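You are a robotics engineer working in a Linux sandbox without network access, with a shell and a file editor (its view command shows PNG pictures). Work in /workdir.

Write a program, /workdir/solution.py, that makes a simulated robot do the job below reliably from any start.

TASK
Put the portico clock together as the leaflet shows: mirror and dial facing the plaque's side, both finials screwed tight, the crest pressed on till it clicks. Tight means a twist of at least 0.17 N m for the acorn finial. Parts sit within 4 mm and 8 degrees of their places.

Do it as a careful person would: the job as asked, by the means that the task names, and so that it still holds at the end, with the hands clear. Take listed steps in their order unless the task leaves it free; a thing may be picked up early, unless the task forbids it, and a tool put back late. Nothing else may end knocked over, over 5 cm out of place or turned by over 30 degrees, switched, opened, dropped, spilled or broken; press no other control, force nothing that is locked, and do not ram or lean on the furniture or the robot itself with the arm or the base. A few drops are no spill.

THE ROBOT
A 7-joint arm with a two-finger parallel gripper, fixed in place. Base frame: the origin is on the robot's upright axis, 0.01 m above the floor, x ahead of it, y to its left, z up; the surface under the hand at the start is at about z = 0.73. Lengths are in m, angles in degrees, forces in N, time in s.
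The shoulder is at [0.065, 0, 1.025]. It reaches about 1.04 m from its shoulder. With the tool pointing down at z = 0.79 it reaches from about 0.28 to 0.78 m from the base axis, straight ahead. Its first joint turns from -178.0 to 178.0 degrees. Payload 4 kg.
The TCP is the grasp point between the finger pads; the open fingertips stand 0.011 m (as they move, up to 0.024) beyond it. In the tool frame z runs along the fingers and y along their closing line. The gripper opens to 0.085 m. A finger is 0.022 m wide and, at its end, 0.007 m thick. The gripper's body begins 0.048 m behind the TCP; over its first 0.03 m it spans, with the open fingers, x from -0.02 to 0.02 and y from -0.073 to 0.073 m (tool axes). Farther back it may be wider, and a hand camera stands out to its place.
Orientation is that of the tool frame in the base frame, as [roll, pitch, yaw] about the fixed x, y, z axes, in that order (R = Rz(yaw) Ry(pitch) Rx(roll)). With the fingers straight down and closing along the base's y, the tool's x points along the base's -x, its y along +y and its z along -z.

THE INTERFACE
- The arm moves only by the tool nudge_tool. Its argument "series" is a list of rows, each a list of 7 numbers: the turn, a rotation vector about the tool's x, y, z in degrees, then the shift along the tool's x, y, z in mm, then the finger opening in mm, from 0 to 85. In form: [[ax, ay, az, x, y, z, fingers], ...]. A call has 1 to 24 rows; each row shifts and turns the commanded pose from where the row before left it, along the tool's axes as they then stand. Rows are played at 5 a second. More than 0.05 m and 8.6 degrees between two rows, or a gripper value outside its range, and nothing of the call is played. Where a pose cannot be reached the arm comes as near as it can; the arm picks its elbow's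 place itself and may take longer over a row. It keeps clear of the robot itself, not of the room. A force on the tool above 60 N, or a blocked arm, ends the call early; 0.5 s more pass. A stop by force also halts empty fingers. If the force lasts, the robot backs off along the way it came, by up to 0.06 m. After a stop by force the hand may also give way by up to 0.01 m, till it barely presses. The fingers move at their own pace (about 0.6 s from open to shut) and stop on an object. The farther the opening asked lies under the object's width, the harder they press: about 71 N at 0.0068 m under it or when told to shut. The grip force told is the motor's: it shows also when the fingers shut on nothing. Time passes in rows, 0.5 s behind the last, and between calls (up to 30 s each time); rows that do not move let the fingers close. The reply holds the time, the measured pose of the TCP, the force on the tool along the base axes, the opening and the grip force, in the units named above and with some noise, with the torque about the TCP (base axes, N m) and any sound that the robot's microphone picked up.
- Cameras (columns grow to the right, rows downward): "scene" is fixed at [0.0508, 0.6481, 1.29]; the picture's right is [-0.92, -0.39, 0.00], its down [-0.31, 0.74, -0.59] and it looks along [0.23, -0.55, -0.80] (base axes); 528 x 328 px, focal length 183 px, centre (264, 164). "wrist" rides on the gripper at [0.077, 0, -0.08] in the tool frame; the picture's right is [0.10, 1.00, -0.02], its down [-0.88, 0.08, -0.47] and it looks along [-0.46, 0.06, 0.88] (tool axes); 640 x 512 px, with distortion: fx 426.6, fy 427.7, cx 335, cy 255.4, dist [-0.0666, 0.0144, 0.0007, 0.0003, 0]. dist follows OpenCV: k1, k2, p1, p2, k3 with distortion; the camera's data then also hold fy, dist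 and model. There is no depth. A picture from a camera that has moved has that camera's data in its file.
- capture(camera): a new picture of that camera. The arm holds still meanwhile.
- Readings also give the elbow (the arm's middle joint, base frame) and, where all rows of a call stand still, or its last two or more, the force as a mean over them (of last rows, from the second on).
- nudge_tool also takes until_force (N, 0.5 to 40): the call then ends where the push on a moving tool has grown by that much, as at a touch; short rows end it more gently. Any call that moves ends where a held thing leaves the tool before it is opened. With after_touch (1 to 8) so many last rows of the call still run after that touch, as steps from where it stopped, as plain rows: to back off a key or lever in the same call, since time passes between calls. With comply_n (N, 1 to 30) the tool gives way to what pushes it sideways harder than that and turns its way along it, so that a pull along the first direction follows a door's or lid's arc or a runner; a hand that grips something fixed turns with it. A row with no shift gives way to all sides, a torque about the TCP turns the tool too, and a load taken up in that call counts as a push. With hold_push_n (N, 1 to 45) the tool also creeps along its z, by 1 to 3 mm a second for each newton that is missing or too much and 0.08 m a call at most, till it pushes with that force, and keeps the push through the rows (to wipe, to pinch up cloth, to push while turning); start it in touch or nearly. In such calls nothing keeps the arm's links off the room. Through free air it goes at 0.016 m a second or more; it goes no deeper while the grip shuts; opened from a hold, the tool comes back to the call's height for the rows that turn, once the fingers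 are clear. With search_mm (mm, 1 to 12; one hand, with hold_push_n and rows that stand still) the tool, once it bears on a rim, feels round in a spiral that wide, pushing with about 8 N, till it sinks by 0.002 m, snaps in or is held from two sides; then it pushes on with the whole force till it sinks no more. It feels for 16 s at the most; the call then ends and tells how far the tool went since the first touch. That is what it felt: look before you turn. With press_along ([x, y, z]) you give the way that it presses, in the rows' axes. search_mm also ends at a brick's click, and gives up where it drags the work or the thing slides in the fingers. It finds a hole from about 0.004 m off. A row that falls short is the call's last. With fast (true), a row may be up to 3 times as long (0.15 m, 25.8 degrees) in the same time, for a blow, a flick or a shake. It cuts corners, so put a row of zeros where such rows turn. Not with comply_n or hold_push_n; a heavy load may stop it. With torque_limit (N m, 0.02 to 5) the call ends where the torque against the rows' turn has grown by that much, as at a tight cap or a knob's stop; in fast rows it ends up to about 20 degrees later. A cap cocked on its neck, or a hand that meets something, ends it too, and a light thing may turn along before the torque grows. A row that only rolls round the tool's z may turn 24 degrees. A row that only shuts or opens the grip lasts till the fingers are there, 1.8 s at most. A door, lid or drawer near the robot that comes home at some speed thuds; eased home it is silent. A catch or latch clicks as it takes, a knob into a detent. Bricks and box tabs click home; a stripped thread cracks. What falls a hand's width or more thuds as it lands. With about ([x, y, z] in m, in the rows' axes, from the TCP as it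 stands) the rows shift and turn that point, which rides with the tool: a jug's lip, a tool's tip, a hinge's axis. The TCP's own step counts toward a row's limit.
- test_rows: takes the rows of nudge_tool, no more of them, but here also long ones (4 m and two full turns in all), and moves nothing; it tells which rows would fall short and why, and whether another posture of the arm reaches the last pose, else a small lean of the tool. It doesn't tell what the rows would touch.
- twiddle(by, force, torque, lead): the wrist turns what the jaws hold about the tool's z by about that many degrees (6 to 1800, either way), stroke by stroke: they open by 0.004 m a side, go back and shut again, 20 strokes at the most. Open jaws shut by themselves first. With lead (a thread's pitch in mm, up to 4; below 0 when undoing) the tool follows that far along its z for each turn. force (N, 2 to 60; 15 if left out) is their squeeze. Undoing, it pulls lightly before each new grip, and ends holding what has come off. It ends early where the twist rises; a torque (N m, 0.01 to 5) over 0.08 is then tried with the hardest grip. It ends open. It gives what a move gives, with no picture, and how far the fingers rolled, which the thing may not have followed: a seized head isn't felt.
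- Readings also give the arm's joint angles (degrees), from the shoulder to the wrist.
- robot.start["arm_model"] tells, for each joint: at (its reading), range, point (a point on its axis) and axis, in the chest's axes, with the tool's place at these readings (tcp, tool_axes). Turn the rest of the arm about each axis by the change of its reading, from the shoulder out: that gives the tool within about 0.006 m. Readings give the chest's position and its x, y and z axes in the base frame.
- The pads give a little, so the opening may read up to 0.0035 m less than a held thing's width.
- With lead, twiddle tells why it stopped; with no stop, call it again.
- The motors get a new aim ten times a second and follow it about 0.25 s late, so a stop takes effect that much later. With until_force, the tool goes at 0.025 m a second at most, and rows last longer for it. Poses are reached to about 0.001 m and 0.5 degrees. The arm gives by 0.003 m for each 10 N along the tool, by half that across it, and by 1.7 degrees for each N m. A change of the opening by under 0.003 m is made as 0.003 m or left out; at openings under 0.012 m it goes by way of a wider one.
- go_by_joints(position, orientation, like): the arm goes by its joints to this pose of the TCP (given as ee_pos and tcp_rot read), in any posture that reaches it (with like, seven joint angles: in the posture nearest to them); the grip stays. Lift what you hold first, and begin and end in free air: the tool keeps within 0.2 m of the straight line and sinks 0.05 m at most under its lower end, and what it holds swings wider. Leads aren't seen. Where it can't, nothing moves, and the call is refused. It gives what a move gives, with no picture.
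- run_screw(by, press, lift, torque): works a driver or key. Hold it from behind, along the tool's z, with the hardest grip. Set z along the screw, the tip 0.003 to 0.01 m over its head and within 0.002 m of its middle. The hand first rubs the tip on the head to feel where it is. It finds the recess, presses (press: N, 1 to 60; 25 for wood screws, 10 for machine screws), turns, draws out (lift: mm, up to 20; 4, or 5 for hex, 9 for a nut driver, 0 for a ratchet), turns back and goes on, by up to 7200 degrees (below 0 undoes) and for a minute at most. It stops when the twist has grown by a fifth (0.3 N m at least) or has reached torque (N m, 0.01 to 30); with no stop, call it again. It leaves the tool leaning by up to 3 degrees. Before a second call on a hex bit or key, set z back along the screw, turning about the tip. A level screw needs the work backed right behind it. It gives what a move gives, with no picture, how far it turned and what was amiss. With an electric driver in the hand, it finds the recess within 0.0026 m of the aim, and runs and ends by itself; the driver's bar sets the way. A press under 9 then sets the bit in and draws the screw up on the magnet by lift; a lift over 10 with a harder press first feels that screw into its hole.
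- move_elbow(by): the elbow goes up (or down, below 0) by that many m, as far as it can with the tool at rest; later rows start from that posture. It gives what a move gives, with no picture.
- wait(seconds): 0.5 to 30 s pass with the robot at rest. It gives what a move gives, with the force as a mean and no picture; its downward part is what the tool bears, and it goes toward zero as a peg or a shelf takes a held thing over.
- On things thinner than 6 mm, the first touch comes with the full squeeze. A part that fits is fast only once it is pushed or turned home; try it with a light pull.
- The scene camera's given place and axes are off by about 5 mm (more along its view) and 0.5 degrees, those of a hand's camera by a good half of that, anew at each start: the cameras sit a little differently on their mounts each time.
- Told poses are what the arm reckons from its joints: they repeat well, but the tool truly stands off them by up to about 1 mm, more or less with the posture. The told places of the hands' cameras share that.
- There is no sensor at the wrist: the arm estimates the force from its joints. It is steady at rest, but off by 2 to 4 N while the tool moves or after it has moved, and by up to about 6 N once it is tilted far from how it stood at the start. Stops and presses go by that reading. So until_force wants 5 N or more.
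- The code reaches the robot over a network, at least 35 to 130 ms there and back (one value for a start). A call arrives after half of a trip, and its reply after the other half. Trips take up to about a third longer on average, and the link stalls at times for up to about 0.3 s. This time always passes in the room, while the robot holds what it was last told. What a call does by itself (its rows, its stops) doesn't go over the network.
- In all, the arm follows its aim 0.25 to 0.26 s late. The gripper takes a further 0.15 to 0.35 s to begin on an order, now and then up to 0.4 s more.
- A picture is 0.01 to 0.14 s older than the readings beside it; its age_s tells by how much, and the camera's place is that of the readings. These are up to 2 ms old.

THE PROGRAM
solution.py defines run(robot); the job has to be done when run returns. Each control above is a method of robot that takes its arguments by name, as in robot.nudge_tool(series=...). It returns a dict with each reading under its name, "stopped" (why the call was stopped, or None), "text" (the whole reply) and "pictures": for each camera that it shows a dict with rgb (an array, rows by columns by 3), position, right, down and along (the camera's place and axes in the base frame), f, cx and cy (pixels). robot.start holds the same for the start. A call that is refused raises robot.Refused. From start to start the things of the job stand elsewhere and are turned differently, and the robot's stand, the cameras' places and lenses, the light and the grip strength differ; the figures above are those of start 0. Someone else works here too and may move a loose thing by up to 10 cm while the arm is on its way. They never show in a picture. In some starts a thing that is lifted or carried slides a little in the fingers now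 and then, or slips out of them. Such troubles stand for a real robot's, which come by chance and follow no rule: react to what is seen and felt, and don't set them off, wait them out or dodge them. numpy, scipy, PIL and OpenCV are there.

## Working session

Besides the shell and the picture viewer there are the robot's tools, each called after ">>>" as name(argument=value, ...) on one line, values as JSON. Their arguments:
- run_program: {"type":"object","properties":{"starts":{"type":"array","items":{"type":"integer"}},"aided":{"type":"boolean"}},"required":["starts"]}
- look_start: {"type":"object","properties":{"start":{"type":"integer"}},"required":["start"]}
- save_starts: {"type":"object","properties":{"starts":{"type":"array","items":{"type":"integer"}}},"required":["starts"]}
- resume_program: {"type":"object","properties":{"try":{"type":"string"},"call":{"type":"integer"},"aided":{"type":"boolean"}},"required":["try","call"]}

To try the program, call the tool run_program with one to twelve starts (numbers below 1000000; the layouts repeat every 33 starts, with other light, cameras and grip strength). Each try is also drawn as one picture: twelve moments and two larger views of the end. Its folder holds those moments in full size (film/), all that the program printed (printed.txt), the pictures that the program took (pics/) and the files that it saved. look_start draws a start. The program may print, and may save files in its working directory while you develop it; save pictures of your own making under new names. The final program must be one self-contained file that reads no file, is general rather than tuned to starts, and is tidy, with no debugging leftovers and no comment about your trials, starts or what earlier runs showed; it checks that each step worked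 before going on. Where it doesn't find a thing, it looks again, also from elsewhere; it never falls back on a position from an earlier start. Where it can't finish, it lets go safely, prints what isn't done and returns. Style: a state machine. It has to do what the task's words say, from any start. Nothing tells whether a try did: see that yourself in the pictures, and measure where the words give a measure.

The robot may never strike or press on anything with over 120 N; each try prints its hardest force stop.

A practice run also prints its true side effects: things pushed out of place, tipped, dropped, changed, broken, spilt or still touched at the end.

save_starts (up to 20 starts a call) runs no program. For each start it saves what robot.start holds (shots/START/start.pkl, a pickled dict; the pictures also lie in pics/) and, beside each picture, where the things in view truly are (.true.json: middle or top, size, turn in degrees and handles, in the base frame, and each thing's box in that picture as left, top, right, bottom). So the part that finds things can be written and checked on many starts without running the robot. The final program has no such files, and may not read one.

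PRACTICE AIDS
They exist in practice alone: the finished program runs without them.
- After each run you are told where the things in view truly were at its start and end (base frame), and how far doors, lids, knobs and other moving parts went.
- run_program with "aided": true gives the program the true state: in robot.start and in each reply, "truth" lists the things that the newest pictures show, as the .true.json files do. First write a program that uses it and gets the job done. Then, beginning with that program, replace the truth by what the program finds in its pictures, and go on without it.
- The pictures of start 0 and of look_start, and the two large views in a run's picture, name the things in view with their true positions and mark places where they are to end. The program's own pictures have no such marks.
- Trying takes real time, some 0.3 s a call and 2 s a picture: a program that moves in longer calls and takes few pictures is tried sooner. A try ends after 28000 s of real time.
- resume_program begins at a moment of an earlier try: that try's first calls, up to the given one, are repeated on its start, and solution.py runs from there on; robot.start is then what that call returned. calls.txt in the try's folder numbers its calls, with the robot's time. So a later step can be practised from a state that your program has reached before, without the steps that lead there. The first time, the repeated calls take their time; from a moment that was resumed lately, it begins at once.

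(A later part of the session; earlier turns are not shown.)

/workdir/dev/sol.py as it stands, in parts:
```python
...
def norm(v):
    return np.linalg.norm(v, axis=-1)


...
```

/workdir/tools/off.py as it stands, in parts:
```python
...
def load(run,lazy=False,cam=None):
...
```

>>> run_program(starts=[210,211,212,213,214,215,216,217,218,219,220,221], aided=false)

```text
start 210: the program ran to its end; ended at 1598 s after 532 calls; force stops 0; side effects: none; picture: runs/037_start210/film.png
truly, at the start (base frame, m): clock plinth middle [0.378, 0.367, 0.821], turned -45.0 degrees; round column base middle [0.088, 0.489, 0.744], turned -51.0 degrees; alabaster column middle [-0.028, 0.552, 0.777], turned -2.0 degrees; square capital middle [0.378, 0.198, 0.744], turned -70.0 degrees; round column base middle [0.603, 0.203, 0.744], turned 92.0 degrees; alabaster column middle [0.526, 0.162, 0.777], turned 119.0 degrees; square capital middle [0.316, 0.753, 0.744], turned 157.0 degrees; clock bridge middle [0.239, 0.271, 0.763], turned 138.0 degrees; clock mirror middle [0.127, 0.638, 0.808], turned 140.0 degrees; blue urn middle [0.161, 0.453, 0.765], turned -53.0 degrees; clock drum middle [0.533, 0.444, 0.807], turned -112.0 degrees; acorn finial middle [0.419, 0.498, 0.746], turned 134.0 degrees; acorn finial middle [0.603, 0.091, 0.747], turned 24.0 degrees; pine cone crest middle [0.633, 0.322, 0.763], turned 58.0 degrees; bridge rest middle [0.235, 0.293, 0.742], turned -27.0 degrees; movement holder middle [0.611, 0.401, 0.751], turned -47.0 degrees
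truly, at the end (base frame, m): clock plinth middle [0.376, 0.365, 0.821], turned -45.0 degrees; round column base middle [0.322, 0.421, 0.777], turned 67.0 degrees; alabaster column middle [0.321, 0.421, 0.826], turned -31.0 degrees; clock bridge middle [0.376, 0.366, 0.898], turned 134.0 degrees; blue urn middle [0.364, 0.352, 0.799], turned -41.0 degrees; clock drum middle [0.377, 0.366, 0.953], turned -45.0 degrees; acorn finial middle [0.321, 0.421, 0.915], turned 143.0 degrees; acorn finial middle [0.431, 0.31, 0.915], turned 122.0 degrees; pine cone crest middle [0.377, 0.366, 1.019], turned 134.0 degrees
INSERT: the capital didn't come to its seat
The clock is put together.

start 211: the program ran to its end; ended at 1390 s after 478 calls; force stops 1, the hardest at 60 N; side effects: none; picture: runs/037_start211/film.png
truly, at the start (base frame, m): clock plinth middle [0.569, 0.283, 0.819], turned 138.0 degrees; round column base middle [0.253, 0.325, 0.743], turned -114.0 degrees; alabaster column middle [0.488, 0.502, 0.776], turned -8.0 degrees; square capital middle [0.808, -0.096, 0.743], turned 19.0 degrees; round column base middle [0.341, 0.401, 0.743], turned 45.0 degrees; alabaster column middle [0.775, 0.168, 0.776], turned 22.0 degrees; square capital middle [0.593, -0.064, 0.743], turned -111.0 degrees; clock bridge middle [0.355, 0.192, 0.763], turned -37.0 degrees; clock mirror middle [0.365, 0.481, 0.806], turned 133.0 degrees; blue urn middle [0.42, 0.579, 0.764], turned -144.0 degrees; clock drum middle [0.508, 0.098, 0.789], turned -107.0 degrees; acorn finial middle [0.473, 0.222, 0.746], turned 159.0 degrees; acorn finial middle [0.659, -0.038, 0.746], turned -123.0 degrees; pine cone crest middle [0.552, 0.016, 0.746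], turned 78.0 degrees; bridge rest middle [0.385, 0.132, 0.743], turned -48.0 degrees; movement holder middle [0.702, 0.061, 0.75], turned -20.0 degrees
truly, at the end (base frame, m): clock plinth middle [0.569, 0.283, 0.819], turned 138.0 degrees; round column base middle [0.513, 0.334, 0.776], turned -47.0 degrees; alabaster column middle [0.512, 0.334, 0.824], turned 6.0 degrees; round column base middle [0.626, 0.232, 0.776], turned -177.0 degrees; clock bridge middle [0.568, 0.283, 0.894], turned 138.0 degrees; clock mirror middle [0.555, 0.268, 0.822], turned 138.0 degrees; blue urn middle [0.581, 0.297, 0.797], turned 155.0 degrees; clock drum middle [0.568, 0.283, 0.949], turned 138.0 degrees; acorn finial middle [0.512, 0.335, 0.912], turned -116.0 degrees; acorn finial middle [0.626, 0.231, 0.912], turned -106.0 degrees; pine cone crest middle [0.568, 0.283, 1.014], turned 124.0 degrees
The clock is put together.

start 212: the program ran to its end; ended at 1427 s after 499 calls; force stops 0; side effects: none; picture: runs/037_start212/film.png
truly, at the start (base frame, m): clock plinth middle [0.395, 0.433, 0.813], turned -52.0 degrees; round column base middle [0.15, 0.39, 0.741], turned -157.0 degrees; alabaster column middle [0.026, 0.483, 0.772], turned -159.0 degrees; square capital middle [0.304, 0.554, 0.741], turned 131.0 degrees; round column base middle [0.542, 0.121, 0.741], turned 178.0 degrees; alabaster column middle [0.49, 0.502, 0.772], turned -10.0 degrees; square capital middle [0.614, 0.262, 0.741], turned -113.0 degrees; clock bridge middle [0.363, 0.281, 0.758], turned 122.0 degrees; clock mirror middle [0.158, 0.683, 0.801], turned 166.0 degrees; blue urn middle [0.193, 0.435, 0.76], turned -105.0 degrees; clock drum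 middle [0.696, 0.209, 0.785], turned -61.0 degrees; acorn finial middle [0.156, 0.538, 0.743], turned -140.0 degrees; acorn finial middle [0.448, 0.588, 0.743], turned -12.0 degrees; pine cone crest middle [0.387, 0.637, 0.743], turned -70.0 degrees; mirror holder middle [0.196, 0.673, 0.75], turned -14.0 degrees; bridge rest middle [0.297, 0.331, 0.74], turned -46.0 degrees
truly, at the end (base frame, m): clock plinth middle [0.394, 0.434, 0.813], turned -52.0 degrees; alabaster column middle [0.349, 0.492, 0.818], turned 124.0 degrees; alabaster column middle [0.44, 0.376, 0.818], turned 149.0 degrees; clock bridge middle [0.394, 0.434, 0.886], turned -52.0 degrees; clock mirror middle [0.41, 0.447, 0.816], turned -52.0 degrees; clock drum middle [0.394, 0.434, 0.938], turned -53.0 degrees; acorn finial middle [0.44, 0.376, 0.903], turned 131.0 degrees; pine cone crest middle [0.394, 0.434, 1.001], turned 53.0 degrees; bridge rest middle [0.297, 0.331, 0.74], turned -46.0 degrees
The clock is put together.

start 213: the program ran to its end; ended at 1435 s after 501 calls; force stops 0; side effects: none; picture: runs/037_start213/film.png
truly, at the start (base frame, m): clock plinth middle [0.313, 0.537, 0.82], turned 62.0 degrees; round column base middle [0.016, 0.603, 0.751], turned -48.0 degrees; alabaster column middle [0.143, 0.473, 0.78], turned -96.0 degrees; square capital middle [0.004, 0.467, 0.751], turned -46.0 degrees; round column base middle [0.403, 0.228, 0.751], turned -12.0 degrees; alabaster column middle [0.608, 0.22, 0.78], turned -38.0 degrees; square capital middle [0.524, 0.234, 0.751], turned 60.0 degrees; clock bridge middle [0.196, 0.294, 0.765], turned -33.0 degrees; clock mirror middle [0.147, 0.739, 0.808], turned 161.0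 degrees; blue urn middle [0.127, 0.601, 0.769], turned -112.0 degrees; clock drum middle [0.485, 0.113, 0.793], turned 167.0 degrees; acorn finial middle [-0.026, 0.686, 0.753], turned -43.0 degrees; acorn finial middle [0.394, 0.32, 0.753], turned -60.0 degrees; pine cone crest middle [0.29, 0.385, 0.753], turned 163.0 degrees; bridge rest middle [0.203, 0.358, 0.75], turned -49.0 degrees; movement holder middle [0.489, 0.421, 0.757], turned 9.0 degrees
truly, at the end (base frame, m): clock plinth middle [0.311, 0.526, 0.82], turned 51.0 degrees; clock bridge middle [0.312, 0.527, 0.889], turned 51.0 degrees; blue urn middle [0.324, 0.516, 0.8], turned 77.0 degrees; clock drum middle [0.312, 0.527, 0.939], turned 51.0 degrees; acorn finial middle [0.356, 0.581, 0.905], turned 68.0 degrees; acorn finial middle [0.267, 0.472, 0.905], turned 88.0 degrees; pine cone crest middle [0.312, 0.527, 0.999], turned 141.0 degrees; bridge rest middle [0.203, 0.358, 0.75], turned -48.0 degrees
The clock is put together.

start 214: the program ran to its end; ended at 1639 s after 551 calls; force stops 0; side effects: none; picture: runs/037_start214/film.png
truly, at the start (base frame, m): clock plinth middle [0.507, 0.312, 0.827], turned -63.0 degrees; round column base middle [0.571, 0.474, 0.755], turned -46.0 degrees; alabaster column middle [0.265, 0.42, 0.786], turned 14.0 degrees; square capital middle [0.181, 0.508, 0.755], turned -43.0 degrees; round column base middle [0.631, -0.004, 0.755], turned 159.0 degrees; alabaster column middle [0.451, 0.191, 0.786], turned 172.0 degrees; square capital middle [0.732, 0.006, 0.755], turned -20.0 degrees; clock bridge middle [0.358, 0.329, 0.775], turned 96.0 degrees; clock mirror middle [0.293, 0.554, 0.814], turned 150.0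 degrees; blue urn middle [0.489, 0.58, 0.775], turned -43.0 degrees; clock drum middle [0.585, 0.187, 0.799], turned -137.0 degrees; acorn finial middle [0.574, 0.398, 0.757], turned 69.0 degrees; acorn finial middle [0.702, 0.378, 0.758], turned -120.0 degrees; pine cone crest middle [0.72, -0.024, 0.757], turned -75.0 degrees; mirror holder middle [0.344, 0.534, 0.765], turned -40.0 degrees; bridge rest middle [0.362, 0.311, 0.754], turned -54.0 degrees
truly, at the end (base frame, m): clock plinth middle [0.489, 0.314, 0.827], turned -95.0 degrees; round column base middle [0.496, 0.386, 0.786], turned 95.0 degrees; alabaster column middle [0.496, 0.386, 0.832], turned -76.0 degrees; round column base middle [0.482, 0.242, 0.786], turned -10.0 degrees; alabaster column middle [0.482, 0.241, 0.832], turned -172.0 degrees; clock bridge middle [0.489, 0.314, 0.898], turned 85.0 degrees; blue urn middle [0.472, 0.316, 0.806], turned 152.0 degrees; clock drum middle [0.489, 0.313, 0.95], turned -95.0 degrees; acorn finial middle [0.495, 0.386, 0.915], turned -77.0 degrees; acorn finial middle [0.482, 0.241, 0.915], turned -81.0 degrees; pine cone crest middle [0.489, 0.313, 1.012], turned 119.0 degrees; bridge rest middle [0.362, 0.311, 0.754], turned -54.0 degrees
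The clock is put together.

start 215: the program ran to its end; ended at 1869 s after 671 calls; force stops 0; side effects: none; picture: runs/037_start215/film.png
truly, at the start (base frame, m): clock plinth middle [0.562, 0.474, 0.823], turned 136.0 degrees; round column base middle [0.429, 0.366, 0.749], turned 164.0 degrees; alabaster column middle [0.396, 0.489, 0.781], turned -118.0 degrees; square capital middle [0.575, 0.183, 0.749], turned 121.0 degrees; round column base middle [0.222, 0.446, 0.749], turned 94.0 degrees; alabaster column middle [0.814, 0.118, 0.781], turned 114.0 degrees; square capital middle [0.742, 0.409, 0.749], turned -59.0 degrees; clock bridge middle [0.51, 0.274, 0.754], turned -135.0 degrees; clock mirror middle [0.285, 0.639, 0.81], turned 134.0 degrees; blue urn middle [0.206, 0.478, 0.756], turned 66.0 degrees; clock drum middle [0.663, 0.108, 0.794], turned -166.0 degrees; acorn finial middle [0.538, 0.125, 0.752], turned -83.0 degrees; pine cone crest middle [0.631, 0.037, 0.751], turned -120.0 degrees; bridge rest middle [0.355, 0.311, 0.748], turned -55.0 degrees
truly, at the end (base frame, m): clock plinth middle [0.526, 0.444, 0.823], turned 131.0 degrees; alabaster column middle [0.476, 0.5, 0.828], turned -127.0 degrees; alabaster column middle [0.575, 0.387, 0.828], turned 98.0 degrees; clock bridge middle [0.526, 0.443, 0.897], turned 131.0 degrees; clock mirror middle [0.51, 0.43, 0.826], turned 131.0 degrees; clock drum middle [0.525, 0.443, 0.95], turned 131.0 degrees; acorn finial middle [0.477, 0.5, 0.914], turned 73.0 degrees; acorn finial middle [0.576, 0.387, 0.914], turned 71.0 degrees; pine cone crest middle [0.525, 0.443, 1.014], turned 131.0 degrees
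CHECK: the mirror doesn't sit in its place
PICK: the mirror isn't where it was seen
PICK: the mirror isn't where it was seen
PICK: the mirror isn't where it was seen
PICK: the mirror isn't where it was seen
The clock is put together.

start 216: the program ran to its end; ended at 1449 s after 494 calls; force stops 0; side effects: none; picture: runs/037_start216/film.png
truly, at the start (base frame, m): clock plinth middle [0.47, 0.402, 0.81], turned -67.0 degrees; round column base middle [0.231, 0.436, 0.74], turned 41.0 degrees; alabaster column middle [0.303, 0.733, 0.77], turned 42.0 degrees; square capital middle [0.145, 0.447, 0.74], turned -46.0 degrees; round column base middle [0.53, 0.153, 0.74], turned 138.0 degrees; alabaster column middle [0.449, 0.118, 0.77], turned 171.0 degrees; square capital middle [0.491, 0.028, 0.74], turned 36.0 degrees; clock bridge middle [0.299, 0.258, 0.757], turned 173.0 degrees; clock mirror middle [0.229, 0.627, 0.797], turned 127.0 degrees; blue urn middle [0.148, 0.335, 0.759], turned -179.0 degrees; clock drum middle [0.666, 0.151, 0.797], turned -18.0 degrees; acorn finial middle [0.082, 0.506, 0.742], turned 133.0 degrees; acorn finial middle [0.47, 0.238, 0.742], turned 106.0 degrees; pine cone crest middle [0.699, 0.238, 0.742], turned 14.0 degrees; movement holder middle [0.612, 0.216, 0.746], turned -40.0 degrees; bridge rest middle [0.298, 0.238, 0.74], turned -47.0 degrees
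truly, at the end (base frame, m): clock plinth middle [0.47, 0.405, 0.81], turned -72.0 degrees; round column base middle [0.449, 0.472, 0.77], turned 159.0 degrees; alabaster column middle [0.448, 0.473, 0.814], turned -91.0 degrees; round column base middle [0.491, 0.338, 0.77], turned 137.0 degrees; alabaster column middle [0.491, 0.338, 0.814], turned -174.0 degrees; clock bridge middle [0.47, 0.406, 0.878], turned -73.0 degrees; clock mirror middle [0.488, 0.411, 0.812], turned -72.0 degrees; blue urn middle [0.454, 0.4, 0.79], turned 167.0 degrees; clock drum middle [0.47, 0.406, 0.928], turned -72.0 degrees; acorn finial middle [0.448, 0.473, 0.895], turned -105.0 degrees; acorn finial middle [0.491, 0.338, 0.895], turned -33.0 degrees; pine cone crest middle [0.47, 0.406, 0.988], turned 138.0 degrees; leaflet middle [0.653, 0.568, 0.861], turned -56.0 degrees; bridge rest middle [0.298, 0.238, 0.74], turned -47.0 degrees
The clock is put together.

start 217: the program ran to its end; ended at 1581 s after 550 calls; force stops 0; side effects: none; picture: runs/037_start217/film.png
truly, at the start (base frame, m): clock plinth middle [0.61, 0.334, 0.825], turned -1.0 degrees; round column base middle [0.828, 0.167, 0.749], turned 2.0 degrees; alabaster column middle [0.608, 0.598, 0.781], turned 142.0 degrees; square capital middle [0.622, 0.177, 0.749], turned -68.0 degrees; round column base middle [0.334, 0.419, 0.749], turned 100.0 degrees; alabaster column middle [0.646, 0.127, 0.781], turned -134.0 degrees; square capital middle [0.699, -0.13, 0.749], turned -1.0 degrees; clock bridge middle [0.408, 0.221, 0.769], turned -66.0 degrees; clock mirror middle [0.442, 0.565, 0.812], turned 120.0 degrees; blue urn middle [0.273, 0.404, 0.77], turned 136.0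 degrees; clock drum middle [0.686, 0.034, 0.795], turned 64.0 degrees; acorn finial middle [0.437, 0.432, 0.752], turned -85.0 degrees; acorn finial middle [0.514, 0.084, 0.752], turned -71.0 degrees; pine cone crest middle [0.789, -0.055, 0.751], turned 9.0 degrees
truly, at the end (base frame, m): clock plinth middle [0.575, 0.327, 0.825], turned -21.0 degrees; alabaster column middle [0.503, 0.355, 0.83], turned 138.0 degrees; round column base middle [0.503, 0.356, 0.781], turned 147.0 degrees; clock bridge middle [0.575, 0.326, 0.901], turned 158.0 degrees; clock mirror middle [0.583, 0.346, 0.828], turned -22.0 degrees; blue urn middle [0.569, 0.31, 0.803], turned 98.0 degrees; clock drum middle [0.575, 0.326, 0.957], turned -22.0 degrees; acorn finial middle [0.503, 0.355, 0.919], turned 61.0 degrees; acorn finial middle [0.648, 0.298, 0.919], turned 25.0 degrees; pine cone crest middle [0.575, 0.326, 1.023], turned 128.0 degrees
PICK: the base isn't where it was seen
The clock is put together.

start 218: the program ran to its end; ended at 1531 s after 546 calls; force stops 0; side effects: none; picture: runs/037_start218/film.png
truly, at the start (base frame, m): clock plinth middle [0.309, 0.452, 0.824], turned -22.0 degrees; round column base middle [0.458, 0.187, 0.753], turned -73.0 degrees; alabaster column middle [-0.081, 0.598, 0.783], turned -74.0 degrees; square capital middle [0.005, 0.553, 0.753], turned -165.0 degrees; round column base middle [0.528, 0.135, 0.753], turned 122.0 degrees; alabaster column middle [0.478, 0.077, 0.783], turned -6.0 degrees; square capital middle [0.177, 0.712, 0.753], turned 133.0 degrees; clock bridge middle [0.11, 0.375, 0.768], turned -35.0 degrees; clock mirror middle [0.107, 0.68, 0.812], turned 133.0 degrees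; blue urn middle [0.037, 0.576, 0.772], turned 126.0 degrees; clock drum middle [0.514, 0.189, 0.796], turned -148.0 degrees; acorn finial middle [-0.023, 0.475, 0.755], turned 165.0 degrees; acorn finial middle [0.3, 0.193, 0.755], turned -116.0 degrees; pine cone crest middle [0.417, 0.222, 0.755], turned 89.0 degrees
truly, at the end (base frame, m): clock plinth middle [0.342, 0.465, 0.824], turned -30.0 degrees; clock bridge middle [0.341, 0.464, 0.895], turned 150.0 degrees; clock mirror middle [0.352, 0.482, 0.827], turned -29.0 degrees; blue urn middle [0.333, 0.449, 0.804], turned 108.0 degrees; clock drum middle [0.341, 0.464, 0.946], turned -30.0 degrees; acorn finial middle [0.279, 0.5, 0.912], turned 20.0 degrees; acorn finial middle [0.405, 0.429, 0.912], turned -146.0 degrees; pine cone crest middle [0.341, 0.464, 1.008], turned 150.0 degrees; bridge rest middle [0.207, 0.337, 0.752], turned -37.0 degrees
SCREW: the screwing stopped: the grip shut on nothing
CHECK: the finial isn't tight yet
The clock is put together.

start 219: the program ran to its end; ended at 1431 s after 493 calls; force stops 0; side effects: none; picture: runs/037_start219/film.png
truly, at the start (base frame, m): clock plinth middle [0.375, 0.531, 0.829], turned -120.0 degrees; round column base middle [0.235, 0.282, 0.757], turned -115.0 degrees; alabaster column middle [0.213, 0.539, 0.788], turned -65.0 degrees; square capital middle [0.183, 0.618, 0.757], turned -128.0 degrees; round column base middle [0.475, 0.18, 0.757], turned 86.0 degrees; alabaster column middle [0.37, 0.188, 0.788], turned -50.0 degrees; square capital middle [0.412, 0.261, 0.757], turned -121.0 degrees; clock bridge middle [0.26, 0.347, 0.777], turned -32.0 degrees; clock mirror middle [0.176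, 0.679, 0.817], turned 156.0 degrees; blue urn middle [0.049, 0.523, 0.777], turned -92.0 degrees; clock drum middle [0.722, 0.192, 0.801], turned 63.0 degrees; acorn finial middle [0.488, 0.48, 0.76], turned 58.0 degrees; acorn finial middle [0.554, 0.182, 0.76], turned 77.0 degrees; pine cone crest middle [0.518, 0.276, 0.76], turned 65.0 degrees; bridge rest middle [0.26, 0.347, 0.757], turned -32.0 degrees; mirror holder middle [0.216, 0.674, 0.767], turned -38.0 degrees
truly, at the end (base frame, m): clock plinth middle [0.364, 0.489, 0.829], turned -121.0 degrees; clock bridge middle [0.364, 0.49, 0.9], turned -121.0 degrees; clock drum middle [0.364, 0.49, 0.952], turned -122.0 degrees; acorn finial middle [0.402, 0.551, 0.917], turned 159.0 degrees; acorn finial middle [0.326, 0.427, 0.917], turned -103.0 degrees; pine cone crest middle [0.364, 0.49, 1.014], turned 148.0 degrees; bridge rest middle [0.26, 0.347, 0.757], turned -32.0 degrees
The clock is put together.

start 220: the program ran to its end; ended at 1562 s after 522 calls; force stops 0; side effects: none; picture: runs/037_start220/film.png
truly, at the start (base frame, m): clock plinth middle [0.564, 0.331, 0.815], turned 61.0 degrees; round column base middle [0.119, 0.644, 0.742], turned 75.0 degrees; alabaster column middle [0.261, 0.579, 0.773], turned 86.0 degrees; square capital middle [0.699, 0.087, 0.742], turned -21.0 degrees; round column base middle [0.201, 0.421, 0.742], turned -113.0 degrees; alabaster column middle [0.58, 0.119, 0.773], turned -123.0 degrees; square capital middle [0.664, 0.134, 0.742], turned 46.0 degrees; clock bridge middle [0.314, 0.355, 0.758], turned 144.0 degrees; clock mirror middle [0.383, 0.542, 0.802], turned 133.0 degrees; blue urn middle [0.074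, 0.416, 0.762], turned -179.0 degrees; clock drum middle [0.82, 0.151, 0.786], turned 82.0 degrees; acorn finial middle [0.243, 0.289, 0.744], turned -20.0 degrees; acorn finial middle [0.698, 0.385, 0.744], turned -75.0 degrees; pine cone crest middle [0.499, 0.535, 0.744], turned -134.0 degrees
truly, at the end (base frame, m): clock plinth middle [0.554, 0.332, 0.815], turned 80.0 degrees; alabaster column middle [0.566, 0.405, 0.82], turned 68.0 degrees; alabaster column middle [0.541, 0.259, 0.82], turned -71.0 degrees; clock bridge middle [0.554, 0.331, 0.887], turned 80.0 degrees; clock mirror middle [0.534, 0.336, 0.818], turned 80.0 degrees; clock drum middle [0.553, 0.331, 0.94], turned 80.0 degrees; acorn finial middle [0.566, 0.405, 0.904], turned -110.0 degrees; acorn finial middle [0.542, 0.259, 0.904], turned 8.0 degrees; pine cone crest middle [0.553, 0.331, 1.003], turned 122.0 degrees; bridge rest middle [0.355, 0.331, 0.741], turned 15.0 degrees
The clock is put together.

start 221: the program ran to its end; ended at 1713 s after 603 calls; force stops 0; side effects: none; picture: runs/037_start221/film.png
truly, at the start (base frame, m): clock plinth middle [0.472, 0.374, 0.81], turned -26.0 degrees; alabaster column middle [0.496, 0.169, 0.769], turned 85.0 degrees; square capital middle [0.607, 0.019, 0.739], turned 148.0 degrees; round column base middle [0.254, 0.547, 0.739], turned -100.0 degrees; alabaster column middle [0.679, 0.268, 0.769], turned -96.0 degrees; square capital middle [0.598, 0.116, 0.739], turned 49.0 degrees; clock bridge middle [0.305, 0.369, 0.744], turned 140.0 degrees; clock mirror middle [0.481, 0.641, 0.797], turned 119.0 degrees; blue urn middle [0.313, 0.509, 0.759], turned 168.0 degrees; clock drum middle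 [0.842, 0.064, 0.782], turned 105.0 degrees; acorn finial middle [0.672, 0.464, 0.742], turned -20.0 degrees; acorn finial middle [0.71, -0.038, 0.742], turned 23.0 degrees; pine cone crest middle [0.682, 0.159, 0.742], turned -32.0 degrees; bridge rest middle [0.406, 0.229, 0.739], turned -38.0 degrees
truly, at the end (base frame, m): clock plinth middle [0.479, 0.381, 0.81], turned -37.0 degrees; alabaster column middle [0.536, 0.338, 0.814], turned 125.0 degrees; alabaster column middle [0.422, 0.424, 0.814], turned -142.0 degrees; clock bridge middle [0.479, 0.38, 0.879], turned 143.0 degrees; clock mirror middle [0.491, 0.397, 0.812], turned -37.0 degrees; blue urn middle [0.469, 0.368, 0.789], turned 117.0 degrees; clock drum middle [0.479, 0.38, 0.93], turned -37.0 degrees; acorn finial middle [0.422, 0.424, 0.896], turned -3.0 degrees; acorn finial middle [0.536, 0.339, 0.896], turned -178.0 degrees; pine cone crest middle [0.479, 0.38, 0.991], turned 128.0 degrees; bridge rest middle [0.406, 0.229, 0.739], turned -38.0 degrees
CARRY: the part slipped out of the fingers
PICK: the drum isn't where it was seen
The clock is put together.
```

```bash
cd /workdir; ls runs/037_start211 runs/037_start211/film; ls runs/037_start211/pics | wc -l; grep -n -i 'force on\|stopp' runs/037_start211/calls.txt | tail -5 | cut -c1-250; tail -22 runs/037_start211/calls.txt | cut -c1-200
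```

```text
runs/037_start211:
calls.txt
film
film.png
pics
printed.txt
solution.py

runs/037_start211/film:
00_0s.png
01_24s.png
02_68s.png
03_133s.png
04_176s.png
05_294s.png
06_389s.png
07_545s.png
08_672s.png
09_914s.png
10_1311s.png
11_1390s.png
236
457 1335.2 s capture
458 1340.8 s nudge_tool
459 1342.0 s nudge_tool
460 1342.1 s capture
461 1349.2 s nudge_tool
462 1350.8 s nudge_tool
463 1352.4 s nudge_tool
464 1354.7 s nudge_tool
465 1358.1 s nudge_tool
466 1361.7 s nudge_tool
467 1365.3 s nudge_tool
468 1369.0 s nudge_tool
469 1372.0 s nudge_tool
470 1373.0 s nudge_tool
471 1374.4 s nudge_tool
472 1376.4 s nudge_tool
473 1376.5 s capture
474 1381.7 s nudge_tool
475 1381.8 s capture
476 1386.3 s nudge_tool
477 1386.4 s capture
478 1390.2 s nudge_tool
```

View /workdir/runs/037_start219/film.png

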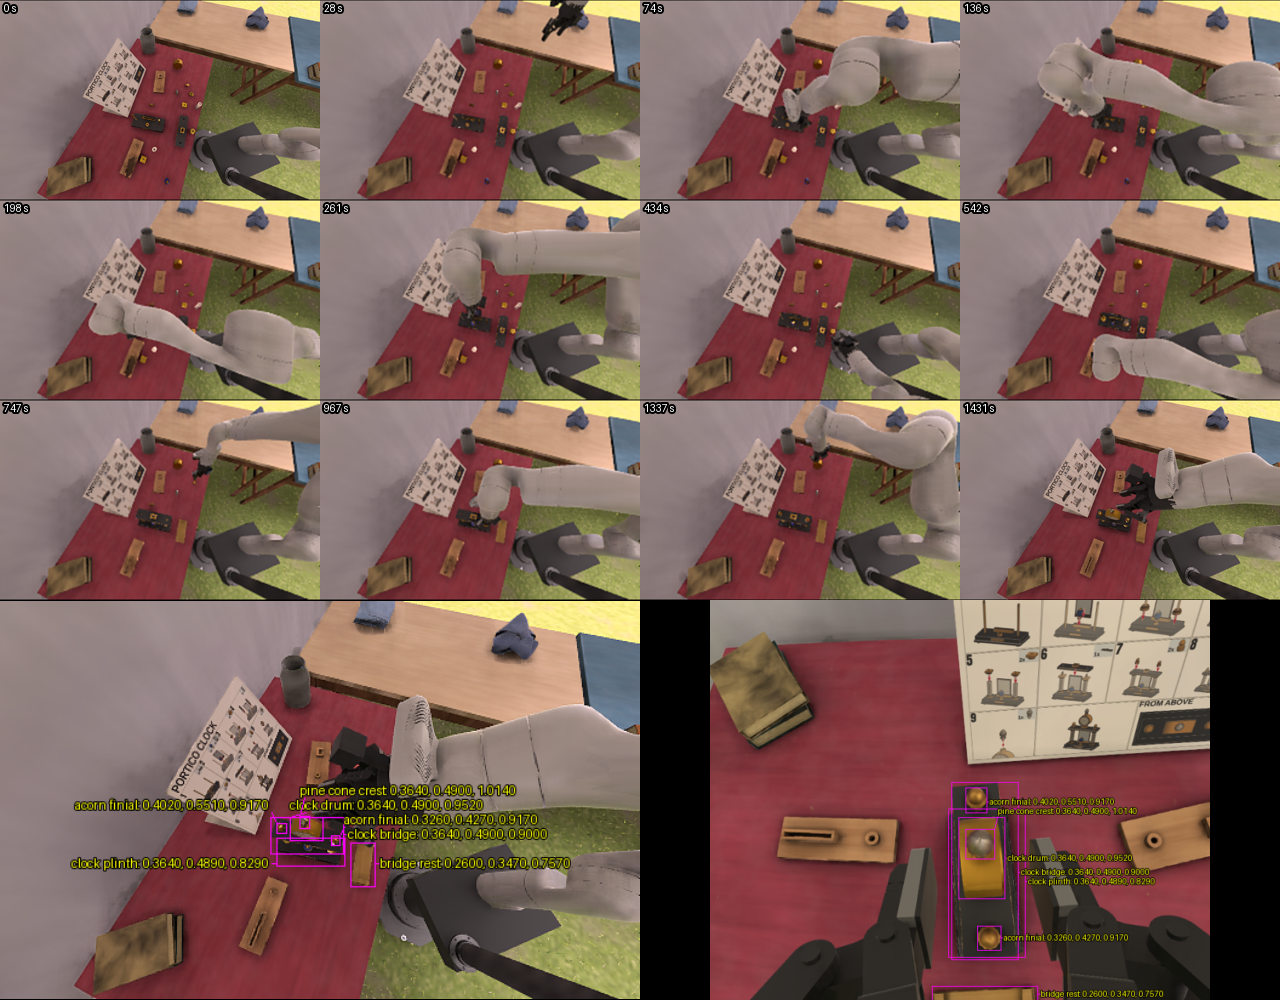

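```bash
cd /workdir/tools; cat > fronts.py <<'E'
import sys,glob,json,re,numpy as np,cv2
# args: RUN:x,y,z,yaw (true end pose of the plinth): the latest wrist pictures that see the clock's front / back best
tiles=[]
for a in sys.argv[1:]:
    r,p=a.split(':');x,y,z,yaw=map(float,p.split(','));c=np.array([x,y,z+.01]);f=np.array([np.sin(np.radians(yaw)),-np.cos(np.radians(yaw)),0])
    fs=sorted(glob.glob(f'/workdir/runs/{r}/pics/*wrist.json'));o=[]
    for i,j in enumerate(fs):
        if i<.5*len(fs): continue
        d=json.load(open(j));d=d.get('camera',d) if isinstance(d.get('camera'),dict) else d
        v=c-d['position'];zz=v@d['along'];u,w=d['cx']+d['f']*(v@d['right'])/zz,d['cy']+d['f']*(v@d['down'])/zz
        if zz>.05 and 50<u<590 and 50<w<330: o.append((-(v@f)/np.linalg.norm(v)-.3*zz,j,u,w,d['f']*.125/zz))
    s,j,u,w,h=max(o);im=cv2.imread(j[:-4]+'png')
    t=cv2.resize(cv2.getRectSubPix(im,(int(2*h),int(2*h)),(u,w)),(300,300),interpolation=cv2.INTER_CUBIC)
    cv2.putText(t,f'{r[-3:]} #{j.split("/")[-1][:3]} {s:.1f}',(4,16),0,.5,(0,255,255),1);tiles.append(t)
tiles+=[0*tiles[0]]*(-len(tiles)%4)
cv2.imwrite('/workdir/view/a.png',np.vstack([np.hstack(tiles[i:i+4]) for i in range(0,len(tiles),4)]))
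E
python3 fronts.py 037_start210:.376,.365,.821,-45 037_start211:.569,.283,.819,138 037_start212:.394,.434,.813,-52 037_start213:.311,.526,.82,51 037_start214:.489,.314,.827,-95 037_start215:.526,.444,.823,131 037_start216:.47,.405,.81,-72 037_start217:.575,.327,.825,-21 037_start218:.342,.465,.824,-30 037_start219:.364,.489,.829,-121 037_start220:.554,.332,.815,80 037_start221:.479,.381,.81,-37
```

```text
(no output)
```

View /workdir/view/a.png

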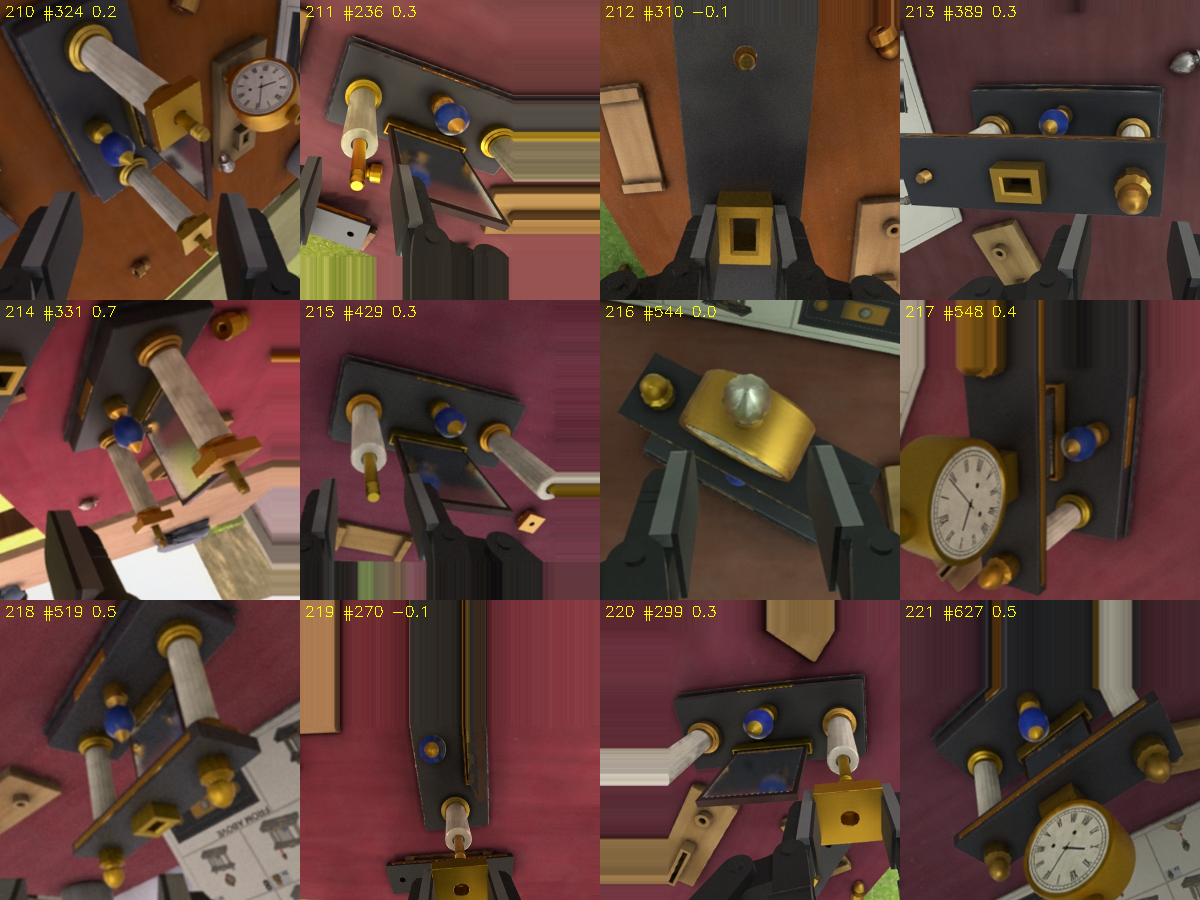

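```bash
cd /workdir/tools; sed -e 's/if i<.5\*len(fs): continue/if not .27*len(fs)<i<.62*len(fs): continue/' -e 's/    s,j,u,w,h=max(o);im=cv2.imread(j\[:-4\]+.png.)/    o.sort()\n    for s,j,u,w,h in o[-2:]+o[:2]:\n     im=cv2.imread(j[:-4]+"png")/' -e 's/^    t=cv2/     t=cv2/' -e 's/^    cv2.putText/     cv2.putText/' fronts.py > fronts2.py; python3 fronts2.py 037_start212:.394,.434,.813,-52 037_start213:.311,.526,.82,51 037_start219:.364,.489,.829,-121
```

```text
(no output)
```

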